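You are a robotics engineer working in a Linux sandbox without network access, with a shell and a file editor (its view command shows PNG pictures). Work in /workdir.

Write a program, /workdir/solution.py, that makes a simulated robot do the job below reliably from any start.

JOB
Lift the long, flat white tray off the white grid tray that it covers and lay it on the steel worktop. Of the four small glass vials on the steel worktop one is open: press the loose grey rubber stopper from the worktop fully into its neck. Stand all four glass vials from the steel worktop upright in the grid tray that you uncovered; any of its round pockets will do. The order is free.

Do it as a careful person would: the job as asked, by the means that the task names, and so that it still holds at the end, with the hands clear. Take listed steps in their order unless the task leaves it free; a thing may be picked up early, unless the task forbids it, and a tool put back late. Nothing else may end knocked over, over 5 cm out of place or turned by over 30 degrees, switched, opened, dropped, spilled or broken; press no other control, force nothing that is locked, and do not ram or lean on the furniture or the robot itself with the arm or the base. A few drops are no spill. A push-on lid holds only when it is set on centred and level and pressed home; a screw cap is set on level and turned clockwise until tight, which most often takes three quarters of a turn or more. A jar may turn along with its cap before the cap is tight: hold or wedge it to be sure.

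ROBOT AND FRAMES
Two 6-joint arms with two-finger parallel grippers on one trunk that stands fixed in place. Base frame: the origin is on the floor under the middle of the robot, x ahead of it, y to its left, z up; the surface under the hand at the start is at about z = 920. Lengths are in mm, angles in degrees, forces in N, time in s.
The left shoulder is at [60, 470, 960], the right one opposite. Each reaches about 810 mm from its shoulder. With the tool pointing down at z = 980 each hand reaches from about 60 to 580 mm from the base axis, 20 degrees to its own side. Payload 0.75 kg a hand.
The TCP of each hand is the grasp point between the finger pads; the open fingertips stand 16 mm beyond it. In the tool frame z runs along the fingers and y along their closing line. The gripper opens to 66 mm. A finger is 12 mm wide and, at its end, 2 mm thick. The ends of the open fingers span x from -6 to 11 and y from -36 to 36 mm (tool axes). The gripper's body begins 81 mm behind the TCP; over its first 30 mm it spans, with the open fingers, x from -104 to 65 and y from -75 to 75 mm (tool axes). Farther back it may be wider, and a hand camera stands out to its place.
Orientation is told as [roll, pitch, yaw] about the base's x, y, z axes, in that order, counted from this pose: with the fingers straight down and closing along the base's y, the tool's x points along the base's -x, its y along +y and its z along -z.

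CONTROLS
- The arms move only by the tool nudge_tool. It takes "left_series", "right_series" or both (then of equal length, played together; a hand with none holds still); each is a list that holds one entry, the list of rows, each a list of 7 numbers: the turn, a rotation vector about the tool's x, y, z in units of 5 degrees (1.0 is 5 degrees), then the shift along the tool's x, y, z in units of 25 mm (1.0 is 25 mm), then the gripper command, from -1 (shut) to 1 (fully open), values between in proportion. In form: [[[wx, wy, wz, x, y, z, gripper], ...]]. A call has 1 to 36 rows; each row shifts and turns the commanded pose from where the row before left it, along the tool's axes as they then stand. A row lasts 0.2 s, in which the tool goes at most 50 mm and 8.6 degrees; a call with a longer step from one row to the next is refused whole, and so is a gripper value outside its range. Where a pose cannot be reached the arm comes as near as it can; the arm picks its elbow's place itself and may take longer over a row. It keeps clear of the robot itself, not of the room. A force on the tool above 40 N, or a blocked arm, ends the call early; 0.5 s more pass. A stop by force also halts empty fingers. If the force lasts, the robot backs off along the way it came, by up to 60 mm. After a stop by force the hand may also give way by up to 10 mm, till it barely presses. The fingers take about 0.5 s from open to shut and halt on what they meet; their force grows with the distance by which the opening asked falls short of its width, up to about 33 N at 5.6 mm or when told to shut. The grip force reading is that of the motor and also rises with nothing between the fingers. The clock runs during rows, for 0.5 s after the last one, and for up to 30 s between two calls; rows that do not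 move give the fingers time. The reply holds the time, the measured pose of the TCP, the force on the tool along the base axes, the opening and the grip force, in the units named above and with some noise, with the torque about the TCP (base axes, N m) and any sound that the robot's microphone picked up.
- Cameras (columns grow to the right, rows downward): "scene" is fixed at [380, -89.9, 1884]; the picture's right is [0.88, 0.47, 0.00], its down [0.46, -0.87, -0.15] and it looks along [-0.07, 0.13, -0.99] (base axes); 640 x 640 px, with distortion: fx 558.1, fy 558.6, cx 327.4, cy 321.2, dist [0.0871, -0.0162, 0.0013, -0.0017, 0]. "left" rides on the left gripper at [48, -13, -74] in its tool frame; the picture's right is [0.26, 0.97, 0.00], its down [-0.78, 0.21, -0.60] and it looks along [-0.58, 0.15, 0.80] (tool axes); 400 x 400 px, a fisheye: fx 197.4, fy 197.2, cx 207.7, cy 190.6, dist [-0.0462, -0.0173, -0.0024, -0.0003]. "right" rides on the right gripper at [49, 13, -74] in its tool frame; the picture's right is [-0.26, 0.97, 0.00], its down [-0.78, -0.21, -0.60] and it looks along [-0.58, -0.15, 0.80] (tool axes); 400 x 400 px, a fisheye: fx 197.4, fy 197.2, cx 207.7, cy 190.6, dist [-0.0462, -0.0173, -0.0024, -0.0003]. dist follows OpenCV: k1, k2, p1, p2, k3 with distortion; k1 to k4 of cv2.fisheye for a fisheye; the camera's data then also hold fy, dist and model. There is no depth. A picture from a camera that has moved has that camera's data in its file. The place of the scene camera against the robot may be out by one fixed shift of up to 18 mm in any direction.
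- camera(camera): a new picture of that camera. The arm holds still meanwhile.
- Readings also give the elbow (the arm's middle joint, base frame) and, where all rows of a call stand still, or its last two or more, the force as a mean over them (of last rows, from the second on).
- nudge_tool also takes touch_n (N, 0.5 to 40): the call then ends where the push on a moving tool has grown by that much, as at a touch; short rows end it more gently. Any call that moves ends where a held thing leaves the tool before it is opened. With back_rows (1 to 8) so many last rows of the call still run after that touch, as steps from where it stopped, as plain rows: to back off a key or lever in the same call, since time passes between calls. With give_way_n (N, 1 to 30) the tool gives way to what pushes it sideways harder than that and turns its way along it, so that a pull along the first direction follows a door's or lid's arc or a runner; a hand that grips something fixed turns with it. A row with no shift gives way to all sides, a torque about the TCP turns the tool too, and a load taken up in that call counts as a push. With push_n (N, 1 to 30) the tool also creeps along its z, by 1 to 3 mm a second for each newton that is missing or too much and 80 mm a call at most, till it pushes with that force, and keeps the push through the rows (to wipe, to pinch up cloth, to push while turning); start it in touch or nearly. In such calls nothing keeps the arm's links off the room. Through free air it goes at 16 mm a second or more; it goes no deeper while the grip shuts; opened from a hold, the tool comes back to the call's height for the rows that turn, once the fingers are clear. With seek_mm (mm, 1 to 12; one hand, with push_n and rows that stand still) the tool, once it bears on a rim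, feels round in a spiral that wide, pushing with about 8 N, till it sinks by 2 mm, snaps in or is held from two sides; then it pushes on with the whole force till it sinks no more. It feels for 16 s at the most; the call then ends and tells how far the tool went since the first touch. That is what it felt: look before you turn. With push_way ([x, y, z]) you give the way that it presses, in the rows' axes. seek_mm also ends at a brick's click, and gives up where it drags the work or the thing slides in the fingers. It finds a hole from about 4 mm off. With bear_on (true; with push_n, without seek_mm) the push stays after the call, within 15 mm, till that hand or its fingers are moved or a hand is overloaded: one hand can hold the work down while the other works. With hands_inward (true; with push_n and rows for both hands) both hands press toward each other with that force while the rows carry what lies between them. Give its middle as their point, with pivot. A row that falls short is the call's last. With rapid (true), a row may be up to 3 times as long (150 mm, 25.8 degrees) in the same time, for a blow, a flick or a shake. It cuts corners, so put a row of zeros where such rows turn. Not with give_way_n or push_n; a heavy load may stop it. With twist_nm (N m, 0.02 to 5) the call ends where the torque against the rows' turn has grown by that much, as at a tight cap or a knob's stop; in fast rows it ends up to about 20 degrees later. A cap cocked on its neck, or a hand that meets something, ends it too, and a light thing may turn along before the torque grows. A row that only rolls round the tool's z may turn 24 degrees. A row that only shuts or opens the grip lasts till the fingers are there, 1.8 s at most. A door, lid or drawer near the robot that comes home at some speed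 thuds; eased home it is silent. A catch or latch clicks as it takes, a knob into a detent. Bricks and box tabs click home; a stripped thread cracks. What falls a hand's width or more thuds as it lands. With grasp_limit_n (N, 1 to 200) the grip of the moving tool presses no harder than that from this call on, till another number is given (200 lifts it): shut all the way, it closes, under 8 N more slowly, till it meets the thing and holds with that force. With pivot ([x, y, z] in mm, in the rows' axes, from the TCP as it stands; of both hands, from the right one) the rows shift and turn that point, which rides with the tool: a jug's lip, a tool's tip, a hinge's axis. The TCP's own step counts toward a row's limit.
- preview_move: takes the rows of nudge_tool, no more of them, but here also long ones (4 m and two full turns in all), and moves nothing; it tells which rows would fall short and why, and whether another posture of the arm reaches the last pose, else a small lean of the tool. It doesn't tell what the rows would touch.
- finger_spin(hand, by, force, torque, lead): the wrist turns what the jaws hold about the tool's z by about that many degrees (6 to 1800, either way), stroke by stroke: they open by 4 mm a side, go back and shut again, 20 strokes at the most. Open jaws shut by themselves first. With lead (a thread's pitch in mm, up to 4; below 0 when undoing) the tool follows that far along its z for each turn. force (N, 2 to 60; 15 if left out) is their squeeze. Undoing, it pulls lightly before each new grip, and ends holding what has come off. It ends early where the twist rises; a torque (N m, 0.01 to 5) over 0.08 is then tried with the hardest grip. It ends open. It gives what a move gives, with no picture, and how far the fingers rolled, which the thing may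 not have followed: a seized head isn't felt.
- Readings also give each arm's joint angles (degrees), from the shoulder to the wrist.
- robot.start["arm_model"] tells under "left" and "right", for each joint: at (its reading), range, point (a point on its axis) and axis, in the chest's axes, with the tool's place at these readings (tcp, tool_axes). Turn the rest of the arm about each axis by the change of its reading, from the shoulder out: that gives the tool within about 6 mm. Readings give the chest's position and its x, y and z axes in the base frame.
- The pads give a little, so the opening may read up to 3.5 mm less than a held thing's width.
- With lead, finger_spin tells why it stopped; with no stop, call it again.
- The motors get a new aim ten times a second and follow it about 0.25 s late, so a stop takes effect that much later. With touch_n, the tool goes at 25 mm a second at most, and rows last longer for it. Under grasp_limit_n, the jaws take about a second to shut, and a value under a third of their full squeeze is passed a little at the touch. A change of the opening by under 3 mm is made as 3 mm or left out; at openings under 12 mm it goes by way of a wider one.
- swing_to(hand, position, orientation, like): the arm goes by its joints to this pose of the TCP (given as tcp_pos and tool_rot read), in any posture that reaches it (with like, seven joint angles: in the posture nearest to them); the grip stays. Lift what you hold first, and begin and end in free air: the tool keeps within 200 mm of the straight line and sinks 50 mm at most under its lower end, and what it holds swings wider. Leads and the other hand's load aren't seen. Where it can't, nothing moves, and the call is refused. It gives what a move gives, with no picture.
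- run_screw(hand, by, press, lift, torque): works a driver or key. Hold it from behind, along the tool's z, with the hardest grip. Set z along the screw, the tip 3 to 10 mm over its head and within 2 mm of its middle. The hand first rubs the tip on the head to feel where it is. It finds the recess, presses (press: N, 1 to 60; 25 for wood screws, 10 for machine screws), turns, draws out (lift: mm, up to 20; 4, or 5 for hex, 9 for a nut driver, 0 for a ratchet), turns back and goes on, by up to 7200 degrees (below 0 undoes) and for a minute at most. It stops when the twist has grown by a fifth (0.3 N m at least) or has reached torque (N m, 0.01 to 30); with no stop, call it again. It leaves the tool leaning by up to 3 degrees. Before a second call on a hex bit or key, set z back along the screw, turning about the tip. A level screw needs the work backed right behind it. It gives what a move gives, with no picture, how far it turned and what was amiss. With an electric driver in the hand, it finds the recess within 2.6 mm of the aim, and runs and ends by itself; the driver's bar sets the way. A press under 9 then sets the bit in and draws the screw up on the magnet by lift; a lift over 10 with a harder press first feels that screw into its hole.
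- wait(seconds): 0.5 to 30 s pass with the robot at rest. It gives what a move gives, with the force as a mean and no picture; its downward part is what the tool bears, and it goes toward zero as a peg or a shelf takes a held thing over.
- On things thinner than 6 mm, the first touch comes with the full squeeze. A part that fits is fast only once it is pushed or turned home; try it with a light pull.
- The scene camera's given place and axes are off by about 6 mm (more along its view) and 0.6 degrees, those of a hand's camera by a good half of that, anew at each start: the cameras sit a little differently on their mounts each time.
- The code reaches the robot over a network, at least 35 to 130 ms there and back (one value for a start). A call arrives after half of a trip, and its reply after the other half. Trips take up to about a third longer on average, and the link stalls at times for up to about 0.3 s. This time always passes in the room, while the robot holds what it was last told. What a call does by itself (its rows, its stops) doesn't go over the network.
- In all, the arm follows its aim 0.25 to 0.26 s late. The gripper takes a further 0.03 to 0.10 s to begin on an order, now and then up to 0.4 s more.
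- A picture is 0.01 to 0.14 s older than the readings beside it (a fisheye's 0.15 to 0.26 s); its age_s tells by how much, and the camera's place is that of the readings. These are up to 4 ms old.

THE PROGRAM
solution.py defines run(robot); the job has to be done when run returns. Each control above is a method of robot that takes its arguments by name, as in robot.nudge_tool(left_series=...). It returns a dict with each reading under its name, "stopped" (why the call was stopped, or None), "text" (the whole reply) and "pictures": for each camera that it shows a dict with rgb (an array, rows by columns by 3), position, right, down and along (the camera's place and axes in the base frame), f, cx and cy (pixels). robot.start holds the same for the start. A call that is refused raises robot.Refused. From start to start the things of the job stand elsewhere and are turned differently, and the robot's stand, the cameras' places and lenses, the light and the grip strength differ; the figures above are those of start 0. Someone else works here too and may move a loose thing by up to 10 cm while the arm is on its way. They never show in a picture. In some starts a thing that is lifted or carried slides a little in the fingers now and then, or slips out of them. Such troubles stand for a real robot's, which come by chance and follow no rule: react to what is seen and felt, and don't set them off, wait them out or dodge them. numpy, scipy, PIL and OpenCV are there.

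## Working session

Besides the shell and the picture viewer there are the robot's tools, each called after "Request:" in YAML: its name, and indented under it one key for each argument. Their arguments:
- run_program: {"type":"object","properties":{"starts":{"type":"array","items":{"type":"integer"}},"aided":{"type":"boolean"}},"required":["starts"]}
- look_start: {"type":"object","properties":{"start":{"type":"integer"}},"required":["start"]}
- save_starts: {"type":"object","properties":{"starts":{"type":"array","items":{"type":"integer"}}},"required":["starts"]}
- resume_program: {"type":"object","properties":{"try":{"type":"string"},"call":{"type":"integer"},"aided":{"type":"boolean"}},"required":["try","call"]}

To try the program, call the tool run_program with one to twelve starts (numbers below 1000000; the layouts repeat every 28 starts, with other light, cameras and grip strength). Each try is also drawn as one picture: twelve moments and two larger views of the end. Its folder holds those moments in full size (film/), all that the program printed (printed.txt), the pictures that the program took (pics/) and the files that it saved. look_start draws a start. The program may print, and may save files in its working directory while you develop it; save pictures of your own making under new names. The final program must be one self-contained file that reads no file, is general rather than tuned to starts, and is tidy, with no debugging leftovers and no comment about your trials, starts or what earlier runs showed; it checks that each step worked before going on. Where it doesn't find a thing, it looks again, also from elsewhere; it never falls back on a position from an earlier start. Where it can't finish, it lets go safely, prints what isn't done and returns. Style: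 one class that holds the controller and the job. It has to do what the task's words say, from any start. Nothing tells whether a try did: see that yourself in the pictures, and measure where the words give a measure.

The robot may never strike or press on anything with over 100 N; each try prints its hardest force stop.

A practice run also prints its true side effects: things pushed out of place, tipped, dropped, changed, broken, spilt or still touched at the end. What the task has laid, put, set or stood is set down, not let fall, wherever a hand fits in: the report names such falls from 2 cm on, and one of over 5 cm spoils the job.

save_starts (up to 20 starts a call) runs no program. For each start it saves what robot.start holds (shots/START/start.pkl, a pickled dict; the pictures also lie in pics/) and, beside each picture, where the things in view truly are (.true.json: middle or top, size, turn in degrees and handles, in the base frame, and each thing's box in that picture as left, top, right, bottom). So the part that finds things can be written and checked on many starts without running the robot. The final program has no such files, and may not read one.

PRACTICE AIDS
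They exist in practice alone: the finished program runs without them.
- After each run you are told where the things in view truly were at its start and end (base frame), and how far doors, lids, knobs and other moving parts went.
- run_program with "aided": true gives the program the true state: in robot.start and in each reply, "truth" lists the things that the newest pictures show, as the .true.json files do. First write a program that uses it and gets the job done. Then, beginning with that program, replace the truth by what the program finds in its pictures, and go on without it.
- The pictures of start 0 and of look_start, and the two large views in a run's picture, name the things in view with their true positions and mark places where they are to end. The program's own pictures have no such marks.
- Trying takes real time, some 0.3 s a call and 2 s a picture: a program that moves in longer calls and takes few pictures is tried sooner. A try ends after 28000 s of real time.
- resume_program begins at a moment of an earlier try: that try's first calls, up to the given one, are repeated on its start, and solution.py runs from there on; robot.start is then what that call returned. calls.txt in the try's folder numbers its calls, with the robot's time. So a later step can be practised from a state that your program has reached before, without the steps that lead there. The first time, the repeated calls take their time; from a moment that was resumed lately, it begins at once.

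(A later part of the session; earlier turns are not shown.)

```bash
cd /workdir; cat src/40_plan.py
```

```text
    # ---------------------------------------------------------------- planning

    def hand_points(self, opening):
        """Points all over the fingers, the camera and the front of the gripper's body."""
        depths = np.linspace(FINGER[0, 0], FINGER[-1, 0], 10)
        sections = np.transpose([np.interp(-depths, -FINGER[:, 0], column) for column in FINGER.T])
        fingers = [self.finger_corners(sections, opening, side).reshape(-1, 3) for side in (-1, 1)]
        body = [[x, y, -81] for x in np.linspace(-104, 65, 7) for y in np.linspace(-75, 75, 7)]
        return np.vstack([*fingers, body, [[x, y, -71] for x in (38, 65) for y in (-26, 0, 26)]])

    def clearance(self, points, but=None):
        """The least distance of these points from all but one thing; height above a flat top counts double."""
        z = points[..., 2]
        gaps = [2 * (z - self.worktop), np.maximum(self.outside(self.grid, GRID_HALF, points), 2 * (z - self.grid[2, 3]))]
        if self.tray is not None and but is not self.tray:
            gaps.append(np.maximum(self.outside(self.tray, TRAY_HALF, points), z - self.tray[2, 3] - TRAY_HEIGHT))
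        for thing in self.things:
            if thing is not but:
                beside = np.linalg.norm(np.cross(points - thing.foot, thing.axis), axis=-1) - VIAL_RADIUS
                along = (points - thing.foot) @ thing.axis
                gaps.append(np.max([beside, -along, along - HEIGHT[thing.kind]], axis=0))
        return np.min(gaps, axis=(0, -1))

    @staticmethod
    def leading_tip(lean):
        """The point between the fingertips that a thing is best taken at: lower the more they lean."""
        return FINGERTIPS + [0.07 * lean, 0, 0]

    def postures(self, arm, point, lean, points, but):
        """Ways to bring the fingertips to a point, best first: (cost, pose) each."""
        found = []
        for swing in np.arange(-90, 91, 15) * (1.0 if lean <= 10 else 0.6):
            pose = self.tool_pose(point, self.bearing(arm, point) + swing, lean, self.leading_tip(lean))
            stretch = np.linalg.norm(self.apply(pose, WRIST_CENTRE) - arm.points[SHOULDER])
            if stretch < ARM_LENGTH:
                room = self.clearance(self.apply(pose, points), but)
                if room > 2.5:
                    cost = 0.1 * abs(swing) + 0.5 * max(0, stretch - 570) + 0.3 * max(0, 14 - room) ** 2
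                    found.append((cost, pose))
        return sorted(found, key=lambda entry: entry[0])

    def pocket_floor(self, pocket, grid=None):
        return self.apply(self.grid if grid is None else grid, POCKETS[pocket] - POCKET_DEPTH * UP)

    def carry_height(self, thing, start, end):
        """The least height at which a vial's foot passes clear of everything on a straight way."""
        way = np.linspace(start, end, 30)
        for height in self.grid[2, 3] + np.array([12, 33]):
            way[:, 2] = height
            others = [other for other in self.things if other is not thing
                      and other.foot[2] + HEIGHT[other.kind] > height - 8]
            if all(np.linalg.norm(way[:, :2] - other.foot[:2], axis=1).min() > 44 for other in others):
                return height
        return self.grid[2, 3] + 45

    def plan_stowing(self, vial):
        """The arm, the grasp and the pocket that suit this vial best."""
        taken = self.pocket_floor(self.used_pockets)
        points, plans = self.hand_points(AROUND[vial.kind]), []
        for arm in self.arms.values():
            for lean in range(0, 56, 5):
                grasps = self.postures(arm, vial.foot + GRIP[vial.kind] * UP, lean, points, vial)
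                if not grasps or (plans and lean > min(plan.cost for plan in plans)):
                    continue
                for pocket in range(len(POCKETS)):
                    floor = self.pocket_floor(pocket)
                    nearest = min([np.linalg.norm((floor - foot)[:2]) for foot in taken], default=np.inf)
                    places = self.postures(arm, floor + GRIP[vial.kind] * UP, lean, points, vial) if nearest > 20 else []
                    if places:
                        height = self.carry_height(vial, vial.foot, floor)
                        cost = (lean + grasps[0][0] + places[0][0] + 0.3 * max(0, 60 - nearest)
                                + 0.5 * (height - self.grid[2, 3] - 12) + 0.02 * np.linalg.norm(floor - vial.foot))
                        plans.append(SimpleNamespace(cost=cost, arm=arm, grasp=grasps[0][1], place=places[0][1],
                                                     pocket=pocket, height=height))
        return self.cheapest(plans)

    def bare_spot(self, view, arm, near):
        """A part of the worktop beside the grid that is free and in easy reach of this arm."""
        def cost(spot):
            clutter = self.sample(view.edges, self.project(view, self.lattice(spot, 60, 3))).mean()
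            stretch = abs(np.linalg.norm(spot - arm.points[SHOULDER]) - 440)
            crowded = max(0, 55 - self.clearance(spot[None] + 30 * UP))
            return 200 * clutter + 0.1 * stretch + 0.03 * np.linalg.norm(spot - near) + 5 * crowded

        return min(self.apply(self.grid, self.lattice(-GRID_HEIGHT * UP, (100, 360), 20)).reshape(-1, 3), key=cost)

    def plan_righting(self, view, vial):
        """The arm and the poses that stand a toppled vial on a bare spot, or else lay it there so that they can."""
        points, plans = self.hand_points(NARROW), []

        def cramped(pose):
            hand = self.apply(pose, points)
            beyond = np.minimum(hand[:, 0] - self.grid[0, 3] - WORKTOP_DEPTH, self.worktop + 70 - hand[:, 2]).max()
            room = min(self.clearance(hand, vial), -beyond)
            return 0.3 * max(0, 14 - room) ** 2 if room > 2.5 else np.inf

        heading = np.degrees(np.arctan2(vial.axis[1], vial.axis[0]))
        into_vial = np.linalg.inv(self.pose(vial.foot, self.vial_axes(np.degrees(np.arccos(vial.axis[2])), heading)))
        for arm in self.arms.values():
            spot = self.bare_spot(view, arm, vial.foot)
            rests = [(0, self.pose(spot, self.vial_axes(0, yaw))) for yaw in range(0, 360, 15)]
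            for swing in (-110, 110):
                axes = self.vial_axes(RESTS[0][0], self.bearing(arm, spot) + swing)
                rests.append((200, self.pose(spot + RESTS[0][1] * UP - VIAL_HEIGHT / 2 * axes[:, 2], axes)))
            for along, flip, lean, roll in product((21, 13), (0, 180), (-40, -20, 0, 20, 35, 50), (0, -10, 10, -20, 20)):
                point = vial.foot + along * vial.axis
                grasp = self.tool_pose(point - (4.5 - 0.09 * abs(roll)) * UP, heading + flip, lean, FINGERTIPS)
                grasp = self.nudged(grasp, np.r_[0, 0, 0, np.radians(roll) * vial.axis], point)
                cost = cramped(grasp) + 0.7 * abs(roll) - 3 * along
                if cost < np.inf and self.solve(arm, grasp) is not None:
                    for more, rest in rests:
                        place = rest @ into_vial @ grasp
                        plans.append(SimpleNamespace(cost=cost + more + cramped(place) + 0.1 * self.gap(grasp, place)[1],
                                                     arm=arm, grasp=grasp, place=place))
        return self.cheapest([plan for plan in plans if plan.cost < np.inf])

    def plan_stoppering(self, stopper, vial):
        """The arm and the poses that suit taking the stopper to the vial's mouth best."""
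        points, plans = self.hand_points(AROUND[STOPPER]), []
        for arm in self.arms.values():
            for lean in range(0, 56, 5):
                grasps = self.postures(arm, stopper.foot + GRIP[STOPPER] * UP, lean, points, stopper)
                places = self.postures(arm, vial.foot + VIAL_HEIGHT * UP, lean, points, vial)
                if grasps and places:
                    plans.append(SimpleNamespace(cost=lean + grasps[0][0] + places[0][0], arm=arm,
                                                 grasp=grasps[0][1], place=places[0][1]))
        return self.cheapest(plans)

    def plan_visit(self, thing, point):
        """The arm and the pose that suit bringing the empty fingertips to a point on a thing best."""
        points = self.hand_points(AROUND[thing.kind])
        return self.cheapest([SimpleNamespace(cost=lean + cost, arm=arm, lean=lean, grasp=pose, place=pose)
                              for arm in self.arms.values() for lean in range(0, 56, 5)
                              for cost, pose in self.postures(arm, point, lean, points, thing)])

    def cheapest(self, plans):
        """The best of these plans whose poses are all in reach, or None."""
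        for plan in sorted(plans, key=lambda plan: plan.cost):
            poses = plan.grasp, plan.place, *getattr(plan, "way", ())
            if all(self.solve(plan.arm, pose) is not None for pose in poses):
                return plan
        return None

    def tray_pinches(self):
        """Poses, in the tray's frame, that pinch the middle of a long wall with the inner finger upright."""
        for side in (-1, 1):
            point = np.array([side * (TRAY_HALF[0] - TRAY_WALL / 2 - 2), 0, GRIP[TRAY]])
            for heading in (-90, 90):
                for lean in range(0, 41, 10):
                    pinch = self.tool_pose(point, heading, lean, FINGERTIPS)
                    yield lean, self.nudged(pinch, np.array([0, 0, 0, 0, side * FINGER_TAPER, 0]), point)

    def rate_spot(self, view, spot):
        """The cost of laying the tray at this spot, and the height for its way there."""
        points = self.apply(spot, self.lattice(np.zeros(3), TRAY_HALF + 25, 3))
        footprint = self.project(view, points)
        clutter = ((self.sample(view.edges, footprint) > 0.85) & (self.outside(self.tray, TRAY_HALF, points) > 20)).mean()
        unseen = 1 - self.sample(view.clear, footprint).mean()
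        way = [self.between(self.tray, spot, share) for share in np.linspace(0, 1, 15)]
        room, passes = np.inf, True
        for thing in self.things:
            gaps = [self.outside(pose, TRAY_HALF, thing.foot) for pose in way]
            room = min(room, gaps[-1])
            passes &= thing.kind == STOPPER or min(gaps) > min(25, gaps[0] - 1)
        cost = (3000 * clutter + 100 * unseen + 0.02 * np.linalg.norm((spot - self.tray)[:2, 3])
                + 0.5 * max(0, 110 - room) + 60 * (not passes))
        return cost if room > 35 else np.inf, self.grid[2, 3] + (15 if passes else 40)

    def plan_uncovering(self, view):
        """The arm, the pinch on the tray, a bare part of the worktop for it, and the way there."""
        plans, points = [], self.hand_points(AROUND[TRAY])
        points = points[points[:, 2] < 0]
        pinches = [(0.5 * lean + max(0, 10 - self.clearance(self.apply(self.tray @ pinch, points), self.tray)) ** 2, pinch)
                   for lean, pinch in self.tray_pinches()]
        for along in np.r_[-460:-319:20, 320:461:20]:
            for across in (-70, -35, 0, 35):
                spot = self.grid @ self.pose([across, along, -GRID_HEIGHT], np.eye(3))
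                cost, height = self.rate_spot(view, spot)
                level = self.turn(np.arctan2(self.tray[1, 0], self.tray[0, 0]) * UP)
                way = self.pose([*self.tray[:2, 3], height], level), self.pose([*spot[:2, 3], height], spot[:3, :3])
                plans += [SimpleNamespace(cost=cost + more, arm=arm, spot=spot, grasp=self.tray @ pinch,
                                          place=spot @ pinch, way=[pose @ pinch for pose in way])
                          for arm in self.arms.values() for more, pinch in pinches if cost < np.inf]
        return self.cheapest(plans)
```

```bash
cd /workdir; cat src/50_job.py
```

```text
    # ---------------------------------------------------------------- getting ready

    def locate_grid(self):
        """Find the grid from above. As long as it stands where it stood, that corrects the camera."""
        view, reaches = self.look(), (3, 2, 1.5, 1.5)
        seen = self.fit_grid(view, self.grid, reaches)
        if seen is None:
            middle = self.pose([*WORK_CENTRE, GRID_TOP], np.eye(3))
            seen = self.fit_grid(view, self.spot_grid(view, middle, WORK_HALF, [0], GRID_YAWS), reaches)
        if seen is None:
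            seen = self.fit_grid(view, self.spot_grid(view, self.search_grid(), (35, 35), [0], (-3, 0, 3)), reaches, 3)
        if seen is None:
            raise Setback("the grid tray does not show from above")
        level = self.levelled(view, seen)
        if self.grid is None:
            self.grid = level
        elif (np.array(self.gap(self.grid, level)) > (3, 1)).any():
            print("GRID MOVED", np.array(self.gap(self.grid, level)))  # dbg
            self.move_grid(level)
        correction = self.grid @ np.linalg.inv(seen)
        self.scene_correction, view.pose = correction @ self.scene_correction, correction @ view.pose
        return view

    def levelled(self, view, seen):
        """The grid's pose as it appears, set level and at its known height along the line of sight."""
        sight, height = seen[:3, 3] - view.pose[:3, 3], GRID_TOP if self.grid is None else self.grid[2, 3]
        return self.pose(seen[:3, 3] + sight / sight[2] * (height - seen[2, 3]),
                         self.turn(self.turn_vector(seen[:3, :3])[2] * UP))

    def search_grid(self):
        """The grid's rough pose, found with the hands' cameras."""
        for view, spot in self.overviews():
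            near = self.pose(spot + GRID_HEIGHT * UP, np.eye(3))
            seen = self.fit_grid(view, self.spot_grid(view, near, (130, 130), (-3, 0, 3), GRID_YAWS))
            if seen is not None:
                return self.levelled(view, seen)
        raise Setback("the grid tray was not found")

    def move_grid(self, pose):
        """Take note that the grid has been shifted, with the vials in it."""
        for arm in self.arms.values():
            arm.sightings = [(angles, np.linalg.inv(pose) @ self.grid @ camera) for angles, camera in arm.sightings]
        self.grid = pose
        for vial in self.stowed():
            vial.foot = self.pocket_floor(vial.pocket)

    def calibrate_camera(self, arm):
        """Look at the fingers against the bright worktop, at a few openings."""
        towards = self.grid[:3, 3] - arm.points[SHOULDER]
        spot = arm.points[SHOULDER] + towards * min(0.7, 460 / np.linalg.norm(towards))
        spot[2] = TRAVEL_HEIGHT + 30
        self.travel(arm, self.solve(arm, self.tool_pose(spot, self.bearing(arm, spot), 0, FINGERTIPS)))
        views = []
        for opening in (66, 50, 36):
            self.grip(arm, opening)
            views.append(self.look(arm))
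        if not self.calibrate_mount(arm, views):
            raise Setback(f"the {arm.hand} camera did not find its fingers")

    def calibrate_arm(self, arm):
        """Look at the grid from several sides, and fit the arm and its camera to what is seen."""
        if arm.mount_by_fingers is arm.camera:
            self.calibrate_camera(arm)
        for swing, lean, distance in VIEWPOINTS:
            if self.peer(arm, self.grid[:3, 3], swing, lean, (15, 0, distance)):
                self.sight_grid(self.look(arm))
        if not self.calibrated(arm):
            raise Setback(f"the {arm.hand} camera did not find the grid tray")

    @staticmethod
    def calibrated(arm):
        return len(arm.sightings) >= 3

    def peer(self, arm, point, swing, lean, local):
        """Bring the open hand to where this point lies at its `local`; False if it can't reach."""
        for more in range(lean, 56, 5):
            angles = self.solve(arm, self.tool_pose(point, self.bearing(arm, point) + swing, more, local))
            if angles is not None:
                arm.opening = FULL_OPENING
                self.travel(arm, angles)
                return True
        return False

    def sight_grid(self, view):
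        """Fit the grid in a hand's picture and add that to the calibration; False if it isn't seen."""
        arm = view.arm
        span = 15 if self.calibrated(arm) else 30 if arm.sightings else 70
        seen = self.fit_grid(view, self.spot_grid(view, self.grid, (span, span), np.arange(-6, 7, 3), np.arange(-8, 9, 2)))
        if seen is not None:
            arm.sightings.append((view.angles, np.linalg.inv(seen) @ view.pose))
            before = self.grid
            self.calibrate()
            self.follow_grid(self.grid @ np.linalg.inv(before))
        return seen is not None

    def follow_grid(self, change):
        """Move what was measured against the grid along with a better estimate of its pose."""
        self.scene_correction = change @ self.scene_correction
        self.tray = None if self.tray is None else change @ self.tray
        for thing in self.things:
            thing.foot = self.apply(change, thing.foot)

    def survey(self):
        """With the hands drawn back, see from above how the job stands and where everything is."""
        self.park()
        view = self.locate_grid()
        self.locate_tray(view)
        if not self.covered():
            self.check_pockets(view)
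        self.things = self.stowed()
        self.find_things(view, WORK_CENTRE, WORK_HALF)
        print("survey", *[f"{t.kind[:9]} {t.foot[0]:.0f},{t.foot[1]:.0f} {t.score:.2f}{'' if t.level < 1 else ' L%.0f' % t.level};" for t in self.things if t.pocket is None])  # dbg
        return view

    def locate_tray(self, view):
        """Find the tray from above, or else with the hands' cameras, unless it lies beyond the picture's edge."""
        if self.tray is None or self.sample(view.clear, self.project(view, self.apply(self.tray, self.tray_outline()))).mean() > 0.25:
            for view, _ in chain([(view, None)], self.overviews()):
                tray = self.spot_tray(view, 0.45)
                if tray is not None:
                    self.tray = tray
                    return
            raise Setback("the white tray was not found")

    def spot_tray(self, view, least):
        """The tray's pose in this picture, sought ever farther from where it was, or None."""
        near, fits = self.grid if self.tray is None else self.tray, []
        for span, turns, enough in ((20, 3, 0.6), (120, 15, least), (200, 45, least)):
            fits.append(self.find_tray(view, near, span, turns))
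            tray, score = max(fits, key=lambda fit: fit[1])
            print("tray", span, fits[-1][0][:3, 3], round(fits[-1][1], 2))  # dbg
            if score > enough:
                return tray
        return None

    def covered(self):
        return self.tray is None or self.tray[2, 3] > self.worktop + 5

    def check_pockets(self, view):
        """Forget the vials that don't show in their pockets, and a stopper that doesn't show on its vial."""
        disc = np.vstack([self.arc(radius, 40, 2 * radius) for radius in (3, 6, 8, 10, 12)]).mean(axis=1)

        def shades(picture):
            points = self.pocket_floor(np.arange(len(POCKETS)), picture.grid)[:, None] + disc
            return np.log((self.sample(picture.gray, self.project(picture, points)) + 1) / picture.white)

        view.grid, self.bare_view = self.grid, self.bare_view or view
        change = np.percentile(np.abs(shades(view) - shades(self.bare_view)), 75, axis=1)
        print("filled", np.array([change[v.pocket] for v in self.stowed()]), np.sort(change)[-1 - len(self.stowed())].round(2))  # dbg
        for vial in self.stowed():
            if change[vial.pocket] < 0.08:
                print("LOST", vial.kind)  # dbg
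                self.things = [thing for thing in self.things if thing is not vial]
        if self.stoppered:
            feet = self.lattice(self.stoppered.foot, 2, 1).reshape(-1, 3)
            top = min(np.percentile(self.shades(view, view.gray, foot, 6.5, HEIGHT[CLOSED], 16), 90) for foot in feet)
            print("capped", round(top / view.white, 2))  # dbg
            if top > 0.5 * view.white:
                self.stoppered.kind, self.stoppered, self.snapped = OPEN, None, False

    def overviews(self):
        """Pictures from the hands' cameras high above one spot of the worktop after the other, with the spot."""
        for along in (0, -200, 200, -380, 380):
            spot = np.r_[(WORK_CENTRE if self.grid is None else self.grid[:2, 3]) + [0, along], WORKTOP]
            arm = min(self.arms.values(), key=lambda arm: np.linalg.norm(spot - arm.points[SHOULDER]))
            if self.grid is not None and not self.calibrated(arm):
                self.calibrate_arm(arm)
            if self.peer(arm, spot, 0, 0, self.apply(arm.mount, [0, 0, 260])):
                view = self.look(arm)
                self.park()
                yield view, spot

    def search(self, kinds):
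        """Go over the worktop with the hands' cameras until a thing of these kinds is seen."""
        for view, spot in self.overviews():
            self.find_things(view, spot, (180, 130))
            if self.loose(kinds):
                return
        raise Setback(f"no loose {' or '.join(kinds)} was found")

    def loose(self, kinds):
        return [thing for thing in self.things if thing.pocket is None and thing.kind in kinds]

    def stowed(self):
        return [thing for thing in self.things if thing.pocket is not None]

    # ---------------------------------------------------------------- handling

    def hover(self, arm, pose, height):
        """Go to where lowering the fingertips by `height` gives this pose."""
        angles = self.solve(arm, pose)
        if angles is None:
            raise Setback("a pose is out of reach")
        goal = self.at_height(arm, angles, FINGERTIPS, self.apply(pose, FINGERTIPS)[2] + height)
        now, then = self.where(arm), self.forward(arm, goal)[0]
        if arm.load or np.linalg.norm((now - then)[:2, 3]) < 25:
            self.carry(arm, then, 22 if arm.load else 12)
        else:
            self.travel(arm, goal)

    def set_down(self, arm, local, target, tolerance=0.5):
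        self.line_up(arm, local, target, tolerance)
        return self.go_to_height(arm, local, target[2])

    def remeasure(self, arm, thing, views, span):
        """Take a thing's place from one more close look at it. In a glare, empty glass hardly shows."""
        views.append(self.look(arm))
        expected = np.r_[thing.foot[:2], self.worktop + thing.level]
        foot, score = self.measure(views, thing.kind, expected, span, thing.axis)
        print("measured", thing.kind, foot - thing.foot, round(score, 2))  # dbg
        outline = self.project(views[-1], self.facing(views[-1], self.shape(thing.kind), foot, thing.axis))
        glare = (self.sample(views[-1].gray, outline) > 245).mean() * (thing.kind == OPEN)
        if score < 0.42 * (1 - glare):
            self.mistaken.append(thing)
            raise Setback(f"the {thing.kind} is not where it was")
        thing.foot = foot

    def take(self, arm, thing, grasp):
        """Grip a vial or the stopper; the fingers go by close looks at it."""
        arm.opening, planned, views = NARROW if self.toppled(thing.axis) else AROUND[thing.kind], thing.foot, []
        for above, span in ((45, 12), (14, 4)):
            self.hover(arm, self.shifted(grasp, thing.foot - planned), HEIGHT[thing.kind] - GRIP[thing.kind] + above)
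            self.remeasure(arm, thing, views, span)
        grasp = self.shifted(grasp, thing.foot - planned)
        if self.set_down(arm, FINGERTIPS, self.apply(grasp, FINGERTIPS)) > 3:
            raise Setback(f"the fingers did not get round the {thing.kind}")
        self.remeasure(arm, thing, views, 2.4)
        self.close_on(arm, thing.kind, thing.foot, grasp)
        arm.load.foot[1] = 0

    def close_on(self, arm, kind, foot, grasp):
        self.grip(arm, *np.linspace(arm.opening, SQUEEZE[kind], 6)[1:])
        into_hand = np.linalg.inv(self.where(arm))
        arm.load = SimpleNamespace(kind=kind, grasp=grasp, foot=self.apply(into_hand, foot), axis=into_hand[:3, 2])
        print("width", self.width(arm), arm.load.foot)  # dbg
        self.check_hold(arm)
        self.look(arm)  # dbg

    def holds(self, arm):
        return arm.load is not None and 1.8 < self.width(arm) - SQUEEZE[arm.load.kind] < 15

    def check_hold(self, arm):
        if not self.holds(arm):
            raise Setback(f"the {arm.load.kind} is not in the fingers")

    def ferry(self, arm, place, height):
        """Carry the load, with its foot at this height, to where lowering it gives the pose `place`."""
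        self.go_to_height(arm, arm.load.foot, height, 2)
        self.check_hold(arm)
        self.look(arm)  # dbg
        self.hover(arm, place, height - self.apply(place, arm.load.foot)[2])
        self.check_hold(arm)

    def insert(self, arm, mouth, depth):
        """Lower the load's foot into a hole. Where it lands on the rim, try nearer and farther."""
        ahead = self.where(arm)[:3, 0] * [-1, -1, 0]
        for shift in (0, -2.4, 2.4, -4.8, 4.8):
            self.go_to_height(arm, arm.load.foot, mouth[2] + 8, 2)
            self.check_hold(arm)
            self.line_up(arm, arm.load.foot, mouth + shift * ahead / np.linalg.norm(ahead))
            above = self.go_to_height(arm, arm.load.foot, mouth[2] - depth, wary=20)
            print("insert", shift, round(depth, 1), round(above, 1), self.apply(self.where(arm), arm.load.foot) - mouth)  # dbg
            self.look(arm)  # dbg
            self.check_hold(arm)
            if above < depth / 2:
                return
            arm.load.foot -= max(0, above - depth) * self.where(arm)[2, :3]
        raise Setback(f"the {arm.load.kind} did not go in")

    def ease_off(self, arm):
        """Lift the fingertips off what they bear on, so that they don't drag it along as they open."""
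        self.go_to_height(arm, FINGERTIPS, self.apply(self.where(arm), FINGERTIPS)[2] + 1, 0.4)

    def release(self, arm):
        """Open the fingers, gently at first, and draw them up."""
        if arm.load:
            if arm.load.kind == TRAY:
                self.tray = self.settled(self.where(arm) @ np.linalg.inv(arm.load.grasp) @ self.tray)
            self.grip(arm, *np.linspace(self.width(arm), AROUND[arm.load.kind], 4)[1:])
            arm.load = None
        if self.apply(self.where(arm), FINGERTIPS)[2] < TRAVEL_HEIGHT - 15:
            self.go_to_height(arm, FINGERTIPS, TRAVEL_HEIGHT - 15, 5)

    def let_go(self, arm):
        """After a setback: put back what the hand still holds, and get it clear."""
        if self.holds(arm):
            self.relax(arm)
            home = self.apply(arm.load.grasp, arm.load.foot)[2]
            self.ferry(arm, arm.load.grasp, max(home + 15, self.apply(self.where(arm), arm.load.foot)[2] + 15))
            self.go_to_height(arm, arm.load.foot, home, wary=25)
        self.release(arm)

    # ---------------------------------------------------------------- the steps

    def uncover_grid(self, view):
        plan = self.plan_uncovering(view)
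        if not plan:
            raise Setback("neither arm can take the white tray to a bare place")
        arm = plan.arm
        if not self.calibrated(arm):
            return self.calibrate_arm(arm)
        arm.opening = AROUND[TRAY]
        for height in (48, 26):
            self.hover(arm, plan.grasp, height)
        self.check_tray()
        if self.set_down(arm, FINGERTIPS, self.apply(plan.grasp, FINGERTIPS), 0.8) > 3.5:
            raise Setback("the fingers did not get round the white tray's wall")
        self.check_tray()
        self.close_on(arm, TRAY, self.tray[:3, 3], plan.grasp)
        miss = np.linalg.inv(plan.grasp) @ self.where(arm)
        for pose in (*plan.way, self.shifted(plan.place, 10 * UP)):
            self.carry(arm, pose @ miss)
            self.check_hold(arm)
            self.look(arm)  # dbg
        above = self.go_to_height(arm, arm.load.foot, self.worktop - 1)
        print("tray above", above, plan.spot[:3, 3], plan.cost)  # dbg
        self.look(arm)  # dbg
        self.release(arm)

    def check_tray(self):
        seen = self.spot_tray(self.look(), -1)
        change = np.linalg.inv(self.tray) @ seen
        if (np.abs(change[:2, 3]) > (3.5, 15)).any() or self.gap(seen, self.tray)[1] > 3:
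            raise Setback("the white tray is not where it was")

    def stow_next(self, view):
        """Deal with the first vial to which there is a free way: one on the grid, the open one, then the nearest."""
        vials = self.loose((OPEN, CLOSED))
        vials.sort(key=lambda vial: (vial.level < 1, vial.kind != OPEN, np.linalg.norm(vial.foot - self.grid[:3, 3])))
        for vial in vials:
            toppled = self.toppled(vial.axis)
            plan = self.plan_righting(view, vial) if toppled else self.plan_stowing(vial)
            if plan and not self.calibrated(plan.arm):
                return self.calibrate_arm(plan.arm)
            if plan:
                return self.set_right(vial, plan) if toppled else self.stow(vial, plan)
            self.mistaken.append(vial)
        raise Setback("neither arm has a free way to a vial")

    def set_right(self, vial, plan):
        """Pick up a toppled vial, turn it high above everything, and set it on the worktop."""
        arm, height = plan.arm, self.apply(plan.place, FINGERTIPS)[2]
        print("right", vial.kind, vial.foot, vial.axis, arm.hand, round(plan.cost), plan.grasp[:3, 2], plan.place[:3, 2])  # dbg
        self.take(arm, vial, plan.grasp)
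        self.travel(arm, self.at_height(arm, self.solve(arm, plan.place), FINGERTIPS, height + 15))
        arm.load.grasp = plan.place
        self.check_hold(arm)
        self.look(arm)  # dbg
        above = self.go_to_height(arm, FINGERTIPS, height - 3, wary=14)
        print("stood", above - 3)  # dbg
        self.look(arm)  # dbg
        self.release(arm)

    def stow(self, vial, plan):
        arm, floor = plan.arm, self.pocket_floor(plan.pocket)
        print("stow", vial.kind, vial.foot, arm.hand, plan.pocket, round(plan.cost))  # dbg
        self.take(arm, vial, plan.grasp)
        self.ferry(arm, self.shifted(plan.place, floor - self.apply(plan.place, arm.load.foot)), plan.height)
        floor = self.look_at_pocket(arm, plan.pocket)[1]
        self.insert(arm, floor + POCKET_DEPTH * UP, POCKET_DEPTH / 2)
        above = self.go_to_height(arm, arm.load.foot, floor[2])
        print("above floor", round(above, 1))  # dbg
        vial.pocket, vial.foot = plan.pocket, self.pocket_floor(plan.pocket)
        self.used_pockets.append(plan.pocket)
        self.release(arm)

    def look_at_pocket(self, arm, pocket):
        """A hand's picture, and the middle of the pocket's floor by the pockets that it shows."""
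        view = self.look(arm)
        seen = self.fit_grid(view, self.grid, least=4)
        floor = self.pocket_floor(pocket, seen)
        print("pocket", floor - self.pocket_floor(pocket), (view.pockets > .5).sum())  # dbg
        if seen is None or np.linalg.norm(floor - self.pocket_floor(pocket)) > 5:
            raise Setback("the grid tray is not where it was")
        return view, floor

    def insert_stopper(self):
        stopper, vial = self.loose([STOPPER])[0], next(vial for vial in self.stowed() if vial.kind == OPEN)
        plan = self.plan_stoppering(stopper, vial)
        if not plan:
            self.mistaken.append(stopper)
            raise Setback("neither arm has a free way to take the stopper to the vial")
        arm, lip = plan.arm, vial.foot + VIAL_HEIGHT * UP
        if not self.calibrated(arm):
            return self.calibrate_arm(arm)
        print("stopper", stopper.foot, arm.hand, round(plan.cost))  # dbg
        self.take(arm, stopper, plan.grasp)
        self.ferry(arm, self.shifted(plan.place, lip - self.apply(plan.place, arm.load.foot)), lip[2] + 24)
        view, floor = self.look_at_pocket(arm, vial.pocket)
        foot, score = self.measure([view], NECK, floor, 2)
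        print("vial", foot - floor, round(score, 2))  # dbg
        self.measure_load(view)
        self.insert(arm, foot + VIAL_HEIGHT * UP, (plan.place[:3, :3] @ (FINGERTIPS - arm.load.foot))[2])
        self.ease_off(arm)
        self.release(arm)
        vial.kind, self.stoppered, self.snapped = CLOSED, vial, False

    def measure_load(self, view):
        """Take from a picture how far ahead or back the load sits between the fingers."""
        load = view.arm.load
        feet = load.foot + np.outer(np.arange(-3, 3.1, 0.1), np.cross([0, 1, 0], load.axis))
        scores = self.rate(view, load.kind, self.apply(view.tool, feet), view.tool[:3, :3] @ load.axis)
        print("in hand", feet[scores.argmax()] - load.foot, scores.max().round(2))  # dbg
        if scores.max() > 0.35:
            load.foot = feet[scores.argmax()]

    def press_stopper(self):
        """Press with the shut fingertips until the stopper snaps home."""
        vial, top = self.stoppered, (HEIGHT[CLOSED] + PROUD) * UP
        plan = self.plan_visit(vial, vial.foot + top)
        if not plan:
            raise Setback("neither arm has a free way to press the stopper")
        arm, tip = plan.arm, FINGERTIPS + [min(4.5, 0.45 * plan.lean), 0, 0]
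        if not self.calibrated(arm):
            return self.calibrate_arm(arm)
        arm.opening = AROUND[STOPPER]
        self.hover(arm, self.shifted(plan.place, vial.foot + top - self.apply(plan.place, tip)), 16)
        view, floor = self.look_at_pocket(arm, vial.pocket)
        foot, score = self.measure([view], CLOSED, floor + PROUD * UP, 2.5)
        print("rests", foot - floor, round(score, 2))  # dbg
        self.grip(arm, 0)
        self.set_down(arm, tip, foot + (HEIGHT[CLOSED] + 1) * UP)
        outward = (foot - arm.points[SHOULDER]) * [1, 1, 0]
        way = self.forward(arm, arm.aim)[0][:3, :3].T @ (-UP - 0.12 * outward / np.linalg.norm(outward))
        for force in (22, 26, 30):
            if not self.snapped:
                self.send(arm, [arm.aim] * 6, push_n=force, push_way=way.tolist())
                print("press", force, self.snapped, self.apply(self.where(arm), tip) - foot)  # dbg
        self.relax(arm)
        self.release(arm)
        if not self.snapped:
            raise Setback("the stopper did not snap home")

    def left_to_do(self):
        parts = {"the white tray is not laid on the worktop": self.covered(),
                 f"only {len(self.stowed())} of the four vials stand in the grid": len(self.stowed()) < 4,
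                 "the stopper is not pressed home": not (self.stoppered and self.snapped)}
        return [text for text, left in parts.items() if left]

    def step(self, view):
        """Do the next thing that is left."""
        can_stopper = any(vial.kind == OPEN for vial in self.stowed())
        if self.covered():
            self.uncover_grid(view)
        elif self.stoppered and not self.snapped:
            self.press_stopper()
        elif self.loose((OPEN, CLOSED)):
            self.stow_next(view)
        elif can_stopper and self.loose([STOPPER]):
            self.insert_stopper()
        else:
            self.search([kind for kind in KINDS if self.missing(kind) > 0])
            self.step(view)

    def work(self):
        """Look and do the next step, over and over; after a setback, first put down what is held."""
        for arm in self.arms.values():
            self.relax(arm)
        for round_ in range(ROUNDS + 1):
            try:
                for arm in self.arms.values():
                    self.let_go(arm)
                view = self.survey()
                if not self.left_to_do() or self.setbacks >= SETBACKS or round_ == ROUNDS:
                    break
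                self.step(view)
            except (Setback, self.robot.Refused) as setback:
                print("Setback:", setback)
                self.look()  # dbg
                self.setbacks += 1
                if self.setbacks > SETBACKS + 1:
                    break
        for text in self.left_to_do():
            print("Not done:", text)
```

```bash
cd /workdir; cat dev/build.sh dev/harness.py dev/aided.py /tmp/exp_job.py /tmp/exp_rec.py dev/sub.py dev/off.py dev/ds_fall.py; ls dev runs | head -120
```

```text
cd /workdir; touch /tmp/res.py; (cat src/00_head.py; echo; cat src/[1-8]*.py dev/harness.py dev/aided.py /tmp/res.py /tmp/exp.py) > solution.py; python3 -c "import solution"; python3 dev/lint.py solution.py


import pickle, time, traceback
class Logged:
    def __init__(s, robot):
        s.r = robot; s.start = robot.start; s.Refused = robot.Refused; s.log = [('start', {}, dict(robot.start))]
    def __getattr__(s, name):
        def f(**k):
            o = getattr(s.r, name)(**k); s.log.append((name, k, dict(o)))
            if o.get('stopped'): print('STOPPED', len(s.log) - 1, o['stopped'])
            return o
        return f
    def save(s): pickle.dump(s.log, open('log.pkl', 'wb'))
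def state_of(J):
    import copy
    return copy.deepcopy(dict(grid=J.grid, tray=J.tray, things=J.things, scene=J.scene_correction,
        arms={h: {k: getattr(a, k) for k in ('mount', 'mount_by_fingers', 'offsets', 'slack', 'sightings', 'opening')} for h, a in J.arms.items()}))
def restore(J, S):
    J.grid, J.tray, J.things, J.scene_correction = S['grid'], S['tray'], S['things'], S['scene']
    for h, a in J.arms.items():
        for k, v in S['arms'][h].items(): setattr(a, k, v)
class Dev(VialJob):
    def look(self, arm=None):
        v = super().look(arm); log = self.robot.log
        log[-1][2]['state'] = state_of(self); log[-1][2]['by'] = [f.name for f in traceback.extract_stack()[-3:-1]]
        return v
def run(robot):
    np.set_printoptions(precision=2, suppress=True, linewidth=220, sign=' ')
    r = Logged(robot)
    try: experiment(r)
    except Exception as e: print('CRASH',repr(e),[(f.name,f.lineno) for f in traceback.extract_tb(e.__traceback__)[-4:]])
    finally: r.save()
class Aided(Dev):
    def survey(self):
        v=super().survey()
        for n,k,o in self.robot.log[::-1]:
            if n=='camera':
                for t in o.get('truth',[]):
                    if t.get('tilt',0)>=8 and ('vial' in t['name'] or 'stopper' in t['name'] or 'white' in t['name']): print('TIPPED',t['name'],t['centre'],t['tilt'])
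                break
        return v
    def calibrate_arm(self,arm):
        super().calibrate_arm(arm); r=self.calibrate()
        print('cal',arm.hand,len(arm.sightings),np.degrees(arm.offsets),self.grid[:3,3],'res',np.abs(r).max().round(1),(arm.mount-arm.camera)[:3,3])
def experiment(robot):
    import sys,io,contextlib
    class Tee(io.StringIO):
        def write(s,t): return super().write(t if t in('\n',' ') or not s.getvalue().endswith('\n') else '%d '%(len(robot.log)-1)+t)
    buf=Tee(); buf.write('\n')
    try:
        with contextlib.redirect_stdout(buf): Aided(robot).work()
    finally:
        open('out.txt','w').write(buf.getvalue()); seen=set()
        for l in buf.getvalue().split('\n'):
            b=l.partition(' ')[2]
            if b.startswith(('Setback','STOPPED','TIPPED','Not done','LOST','GRID')) and b[:30] not in seen and 'limit at 40' not in b: seen.add(b[:30]); print(l[:100])
class Dropper(Aided):
    drop_at=None; drops=0
    def stow(self,vial,plan):
        self.armed=self.drops<3 and self.rng.random()<0.8
        try: return super().stow(vial,plan)
        finally: self.armed=False; self.drop_at=None
    def hover(self,arm,pose,height):
        if arm.load and getattr(self,'armed',0):
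            self.armed=False; self.drops+=1; self.drop_at=self.rng.choice([0.01,self.rng.uniform(2,25),self.rng.uniform(25,110),self.rng.uniform(25,110)]); print('DROP',round(self.drop_at))
        return super().hover(arm,pose,height)
    def send(self,arm,aims,grips=None,**o):
        if self.drop_at is not None and len(aims)>8:
            feet=np.array([self.apply(self.forward(arm,q)[0],arm.load.foot) for q in aims])
            d=np.linalg.norm((feet-feet[-1])[:,:2],axis=1)
            k=max(3,min(int(np.argmax(d<=self.drop_at)),len(aims)-2)); self.drop_at=None
            grips=[arm.opening]*k+[28.]*(len(aims)-k)
        return super().send(arm,aims,grips,**o)
def experiment(robot):
    import sys,io,contextlib
    class Tee(io.StringIO):
        def write(s,t): return super().write(t if t in('\n',' ') or not s.getvalue().endswith('\n') else '%d '%(len(robot.log)-1)+t)
    buf=Tee(); buf.write('\n')
    J=Dropper(robot); J.rng=np.random.default_rng(int(abs(robot.start['left_tcp_pos'][0])*1000)+1)
    try:
        with contextlib.redirect_stdout(buf): J.work()
    finally:
        open('out.txt','w').write(buf.getvalue()); seen=set()
        for l in buf.getvalue().split('\n'):
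            b=l.partition(' ')[2]
            if b.startswith(('Setback','STOPPED','TIPPED g','TIPPED s','Not done','LOST','GRID','DROP','stood')) and b[:50] not in seen and 'limit at 40' not in b: seen.add(b[:50]); print(l[:80])
def sub(p,a,b):
    p='/workdir/src/'+p; s=open(p).read(); assert s.count(a)==1,(p,a,s.count(a)); open(p,'w').write(s.replace(a,b))
def between(p,a,b,new):
    p='/workdir/src/'+p; s=open(p).read(); i=s.index(a); j=s.index(b,i) if b else len(s); open(p,'w').write(s[:i]+new+s[j:])
import sys,os,pickle,time,json,glob,numpy as np,cv2
sys.path.insert(0,'/workdir/dev')
from mont import mont
from geo import truth,start
src=''.join(open(f).read() for f in sorted(glob.glob('/workdir/src/[0-8]*.py')))
open('/tmp/joined.py','w').write(src)
exec(compile(src,'/tmp/joined.py','exec'))
np.set_printoptions(precision=2,suppress=True,linewidth=220,sign=' ')
class Fake:
    def __init__(s,st): s.start=st; s.cur=st
    def camera(s,camera): return s.cur
    def wait(s,seconds): return s.rd
def load(run): return pickle.load(open(f'/workdir/runs/{run}/log.pkl','rb'))
def replay(J,L,i):
    n,k,o=L[i]
    for j in range(i,-1,-1):
        if 'left_tcp_pos' in L[j][2]: J.reading=L[j][2]; break
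    J.robot.cur=o; J.robot.rd=J.reading
    return J.look(J.arms.get(k['camera']))
def show(view,pix=(),sc=2,crop=None,mask=False,gamma=1.,label=None):
    im=view.picture['rgb'][:,:,::-1].copy()
    if gamma!=1: im=(255*(im/255.)**gamma).astype(np.uint8)
    if mask: im[view.clear<.5,2]=120
    x0=y0=0
    if crop is not None:
        x0,y0,x1,y1=[int(v) for v in crop]; im=cv2.copyMakeBorder(im,200,200,200,200,0)[y0+200:y1+200,x0+200:x1+200]
    im=cv2.resize(im,None,fx=sc,fy=sc,interpolation=cv2.INTER_CUBIC)
    for P,col in zip(pix,[(0,0,255),(0,255,0),(255,128,0),(0,255,255)]*9):
        for p in np.ravel(P): cv2.circle(im,(int(((p.real-x0+.5)*sc-.5)*4),int(((p.imag-y0+.5)*sc-.5)*4)),4,col,-1,shift=2)
    if label is not None: cv2.putText(im,str(label),(3,14),0,0.5,(0,255,255),1)
    return im
def true_things(T):
    out=[]
    for t in T:
        if 'centre' not in t: continue
        if t['name']=='glass vial': out.append((OPEN,np.array(t['centre'][:2])))
        if t['name']=='stoppered vial': out.append((CLOSED,np.array(t['centre'][:2])))
        if t['name']=='rubber stopper' and t['centre'][2]<940: out.append((STOPPER,np.array(t['centre'][:2])))
    return out
def scene_job(i):
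    st=start(i); J=VialJob(Fake(st)); G=np.array([t for t in truth(i) if 'grid' in t['name']][0]['centre'])+[0,0,14]
    v=J.look(); g=J.fit_grid(v,J.spot_grid(v,J.pose([450,50,GRID_TOP],np.eye(3)),(250,450),[0],[-4,0,4]),(2,1.5,1.5))
    J.grid=J.pose(G,np.eye(3)); J.scene_correction=J.grid@np.linalg.inv(g); return J,J.look()
def set_state(J,S):
    J.grid,J.tray,J.things,J.scene_correction=S['grid'],S['tray'],S['things'],S['scene']
    for h,a in J.arms.items():
        for kk,vv in S['arms'][h].items(): setattr(a,kk,vv)
def views(run,by=None):
    L=load(run); J=VialJob(Fake(L[0][2]))
    for i,(n,k,o) in enumerate(L):
        if n=='camera' and (by is None or o['by'][-1] in by):
            set_state(J,o['state']); yield i,J,replay(J,L,i),o
def commands(L,J,hand):
    a=J.arms[hand]; cmd=None
    for i,(n,k,o) in enumerate(L):
        if 'left_tcp_pos' in o: J.reading=o
        if n=='swing_to' and k['hand']==hand:
            cmd=J.pose(k['position'],Rotation.from_euler('xyz',k['orientation'],degrees=True).as_matrix()*[-1,1,-1])
        elif n=='nudge_tool' and hand+'_series' in k:
            for r in k[hand+'_series'][0]: cmd=cmd@J.pose(np.array(r[3:6])*25,J.turn(np.radians(r[:3])*5))
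        else: continue
        q=J.read_angles(a); yield i,k,o,np.degrees(q),np.degrees(J.inverse(a,cmd,q))
NAMES={'glass vial':OPEN,'stoppered vial':CLOSED,'rubber stopper':STOPPER}
def scenes(sel=lambda d:True):
    J=VialJob(Fake(start(0)))
    for d in pickle.load(open('/tmp/scenes.pkl','rb')):
        if not sel(d): continue
        J.robot.cur={'pictures':{'scene':d['pic']}}; J.scene_correction=d['corr']; J.grid=d['grid']
        tray=[t for t in d['T'] if 'white' in t['name']][0]; J.tray=J.pose(np.array(tray['centre'])-9*UP,J.turn(np.radians(tray['yaw']+90)*UP))
        d['tr']=[(NAMES[t['name']],np.r_[t['centre'][:2],920.]) for t in d['T'] if t['name'] in NAMES and t['foot_top_z'][0]<922 and t.get('tilt',0)<5]
        yield d,J,J.look()
exec(open('/workdir/dev/off.py').read())
import copy
def falls(pref=('048','049','050')):
    for run in sorted(os.listdir('/workdir/runs')):
        if run[:3] not in pref or run=='048_start15': continue
        seen=[]; ref=None; prev=None; old=run[:3] in('048','049')
        for i,J,v,o in views(run):
            if v.arm: continue
            T=o['truth']; v.grid=J.grid
            if ref is None and [t for t in T if 'white' in t['name']][0]['centre'][2]<932: ref=v
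            if o['by'][-1]!=('experiment' if old else 'locate_grid'): continue
            for t in T:
                if 'vial' in t['name'] and t['centre'][2]!=944 and t['centre'] not in seen:
                    seen.append(t['centre']); c=np.array(t['centre']); axis=None
                    if not old and any(np.linalg.norm((c-x.foot)[:2])<9 for x in J.stowed()): continue
                    for s in T:
                        d=np.array(s.get('centre',[0,0,0]))-c
                        if s['name']=='rubber stopper' and t['name'][0]=='s' and 20<np.linalg.norm(d)<24 and s['tilt']==t['tilt']: axis=d/np.linalg.norm(d)
                    g=[s for s in T if 'grid' in s['name']][0]; M=J.grid@np.linalg.inv(J.pose(np.array(g['centre'])+[0,0,14],J.turn(np.radians(g['yaw']+90)*UP)))
                    c=J.apply(M,c); axis=None if axis is None else M[:3,:3]@axis
                    for x in J.things: x.axis=getattr(x,'axis',UP)
                    yield SimpleNamespace(run=run,i=i,J=J,v=v,ref=ref,prev=(prev if old else None) or ref,t=t,c=c,axis=axis,kind=NAMES[t['name']],T=T)
            prev=v
dev:
aided.py
base.py
build.sh
case.py
ds_add.py
ds_fall.py
ds_pocket.py
ds_scene.py
ds_shots.py
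ds_take.py
geo.py
gridfit.py
harness.py
lint.py
mkres.py
mont.py
moved.py
off.py
slid.py
slides.py
story.py
sub.py
t_fill.py
t_find.py
t_shots.py

runs:
003_start3
004_start3
005_start3
006_start3
007_start3
008_start3
009_start3
010_start3
011_start3
012_start3
013_start3
014_start3
015_start3
016_start3
017_start3
018_start3
019_start3
021_start1
022_start10
022_start12
022_start14
022_start19
022_start5
022_start8
023_start12
026_start14
026_start5
026_start8
027_start0
027_start2
027_start4
027_start6
027_start7
027_start8
028_start8
029_start8
030_start11
030_start13
030_start15
030_start16
030_start17
030_start7
030_start8
030_start9
031_start11
032_start11
033_start11
034_start11
035_start10
035_start18
035_start19
035_start20
035_start21
035_start22
035_start23
035_start8
036_start220
036_start221
036_start222
036_start223
036_start224
036_start225
036_start226
036_start227
036_start228
036_start229
036_start230
036_start231
037_start147
037_start148
037_start35
037_start36
037_start63
037_start64
037_start91
037_start92
040_start317
040_start64
046_start317
046_start332
047_start500
047_start501
047_start502
047_start503
047_start504
047_start505
047_start506
047_start507
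047_start508
047_start509
047_start510
047_start511
```

```bash
cd /workdir; cat /tmp/exp_drop.py | head -60; ls /tmp/*.py | head -50; ls runs | tail -30
```

```text
class Dropper(Aided):
    drop_at=None
    def send(self,arm,aims,grips=None,**o):
        if self.drop_at is not None and len(aims)>8:
            feet=np.array([self.apply(self.forward(arm,q)[0],arm.load.foot) for q in aims])
            d=np.linalg.norm((feet-feet[-1])[:,:2],axis=1)
            k=min(int(np.argmax(d<=self.drop_at)),len(aims)-2); self.drop_at=None
            grips=[arm.opening]*k+[28.]*(len(aims)-k)
        return super().send(arm,aims,grips,**o)
def experiment(robot):
    import io,contextlib
    rng=np.random.default_rng(int(abs(robot.start['left_tcp_pos'][0])*1000))
    J=Dropper(robot); out=[]
    with contextlib.redirect_stdout(io.StringIO()):
        for a in J.arms.values(): J.relax(a)
        v=J.survey()
        while J.covered():
            try: J.step(v)
            except Setback: [J.let_go(a) for a in J.arms.values()]
            v=J.survey()
        for a in J.arms.values():
            if not J.calibrated(a): J.calibrate_arm(a)
        J.survey()
        for vial,f in zip(J.loose((OPEN,CLOSED)),rng.permutation([0.01,rng.uniform(2,10),rng.uniform(10,25),rng.uniform(25,45)])):
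            try:
                plan=J.plan_stowing(vial); arm=plan.arm; floor=J.pocket_floor(plan.pocket); J.used_pockets.append(plan.pocket)
                J.take(arm,vial,plan.grasp)
                J.go_to_height(arm,arm.load.foot,plan.height,2)
                J.drop_at=f; p0=vial.foot.copy()
                try: J.ferry(arm,J.shifted(plan.place,floor-J.apply(plan.place,arm.load.foot)),plan.height)
                except Setback as e: pass
                vial.foot=floor
                J.release(arm); J.park(); J.look(); T=robot.log[-1][2]['truth']
                out.append((round(f),floor[:2].round(),len(robot.log)-1,[(t['name'][:3],t['centre'],t['tilt']) for t in T if 'vial' in t['name'] and t['centre'][2]!=944]))
            except Exception as e: out.append(('err',repr(e))); J.let_go(arm)
    prev=[]
    for o in out:
        if o[0]=='err': print(o); continue
        print(*o[:3],[x for x in o[3] if x not in prev]); prev=o[3]
/tmp/a.py
/tmp/b.py
/tmp/e.py
/tmp/exp.py
/tmp/exp_drop.py
/tmp/exp_job.py
/tmp/exp_rec.py
/tmp/joined.py
/tmp/lay.py
/tmp/res.py
/tmp/t.py
/tmp/t2.py
/tmp/t3.py
/tmp/t4.py
/tmp/t5.py
/tmp/t_glare.py
/tmp/t_spot.py
040_start64
046_start317
046_start332
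047_start500
047_start501
047_start502
047_start503
047_start504
047_start505
047_start506
047_start507
047_start508
047_start509
047_start510
047_start511
048_start0
048_start12
048_start15
048_start20
048_start3
048_start7
049_start1
049_start10
049_start16
049_start23
049_start5
050_start0
050_start12
050_start20
050_start3
```

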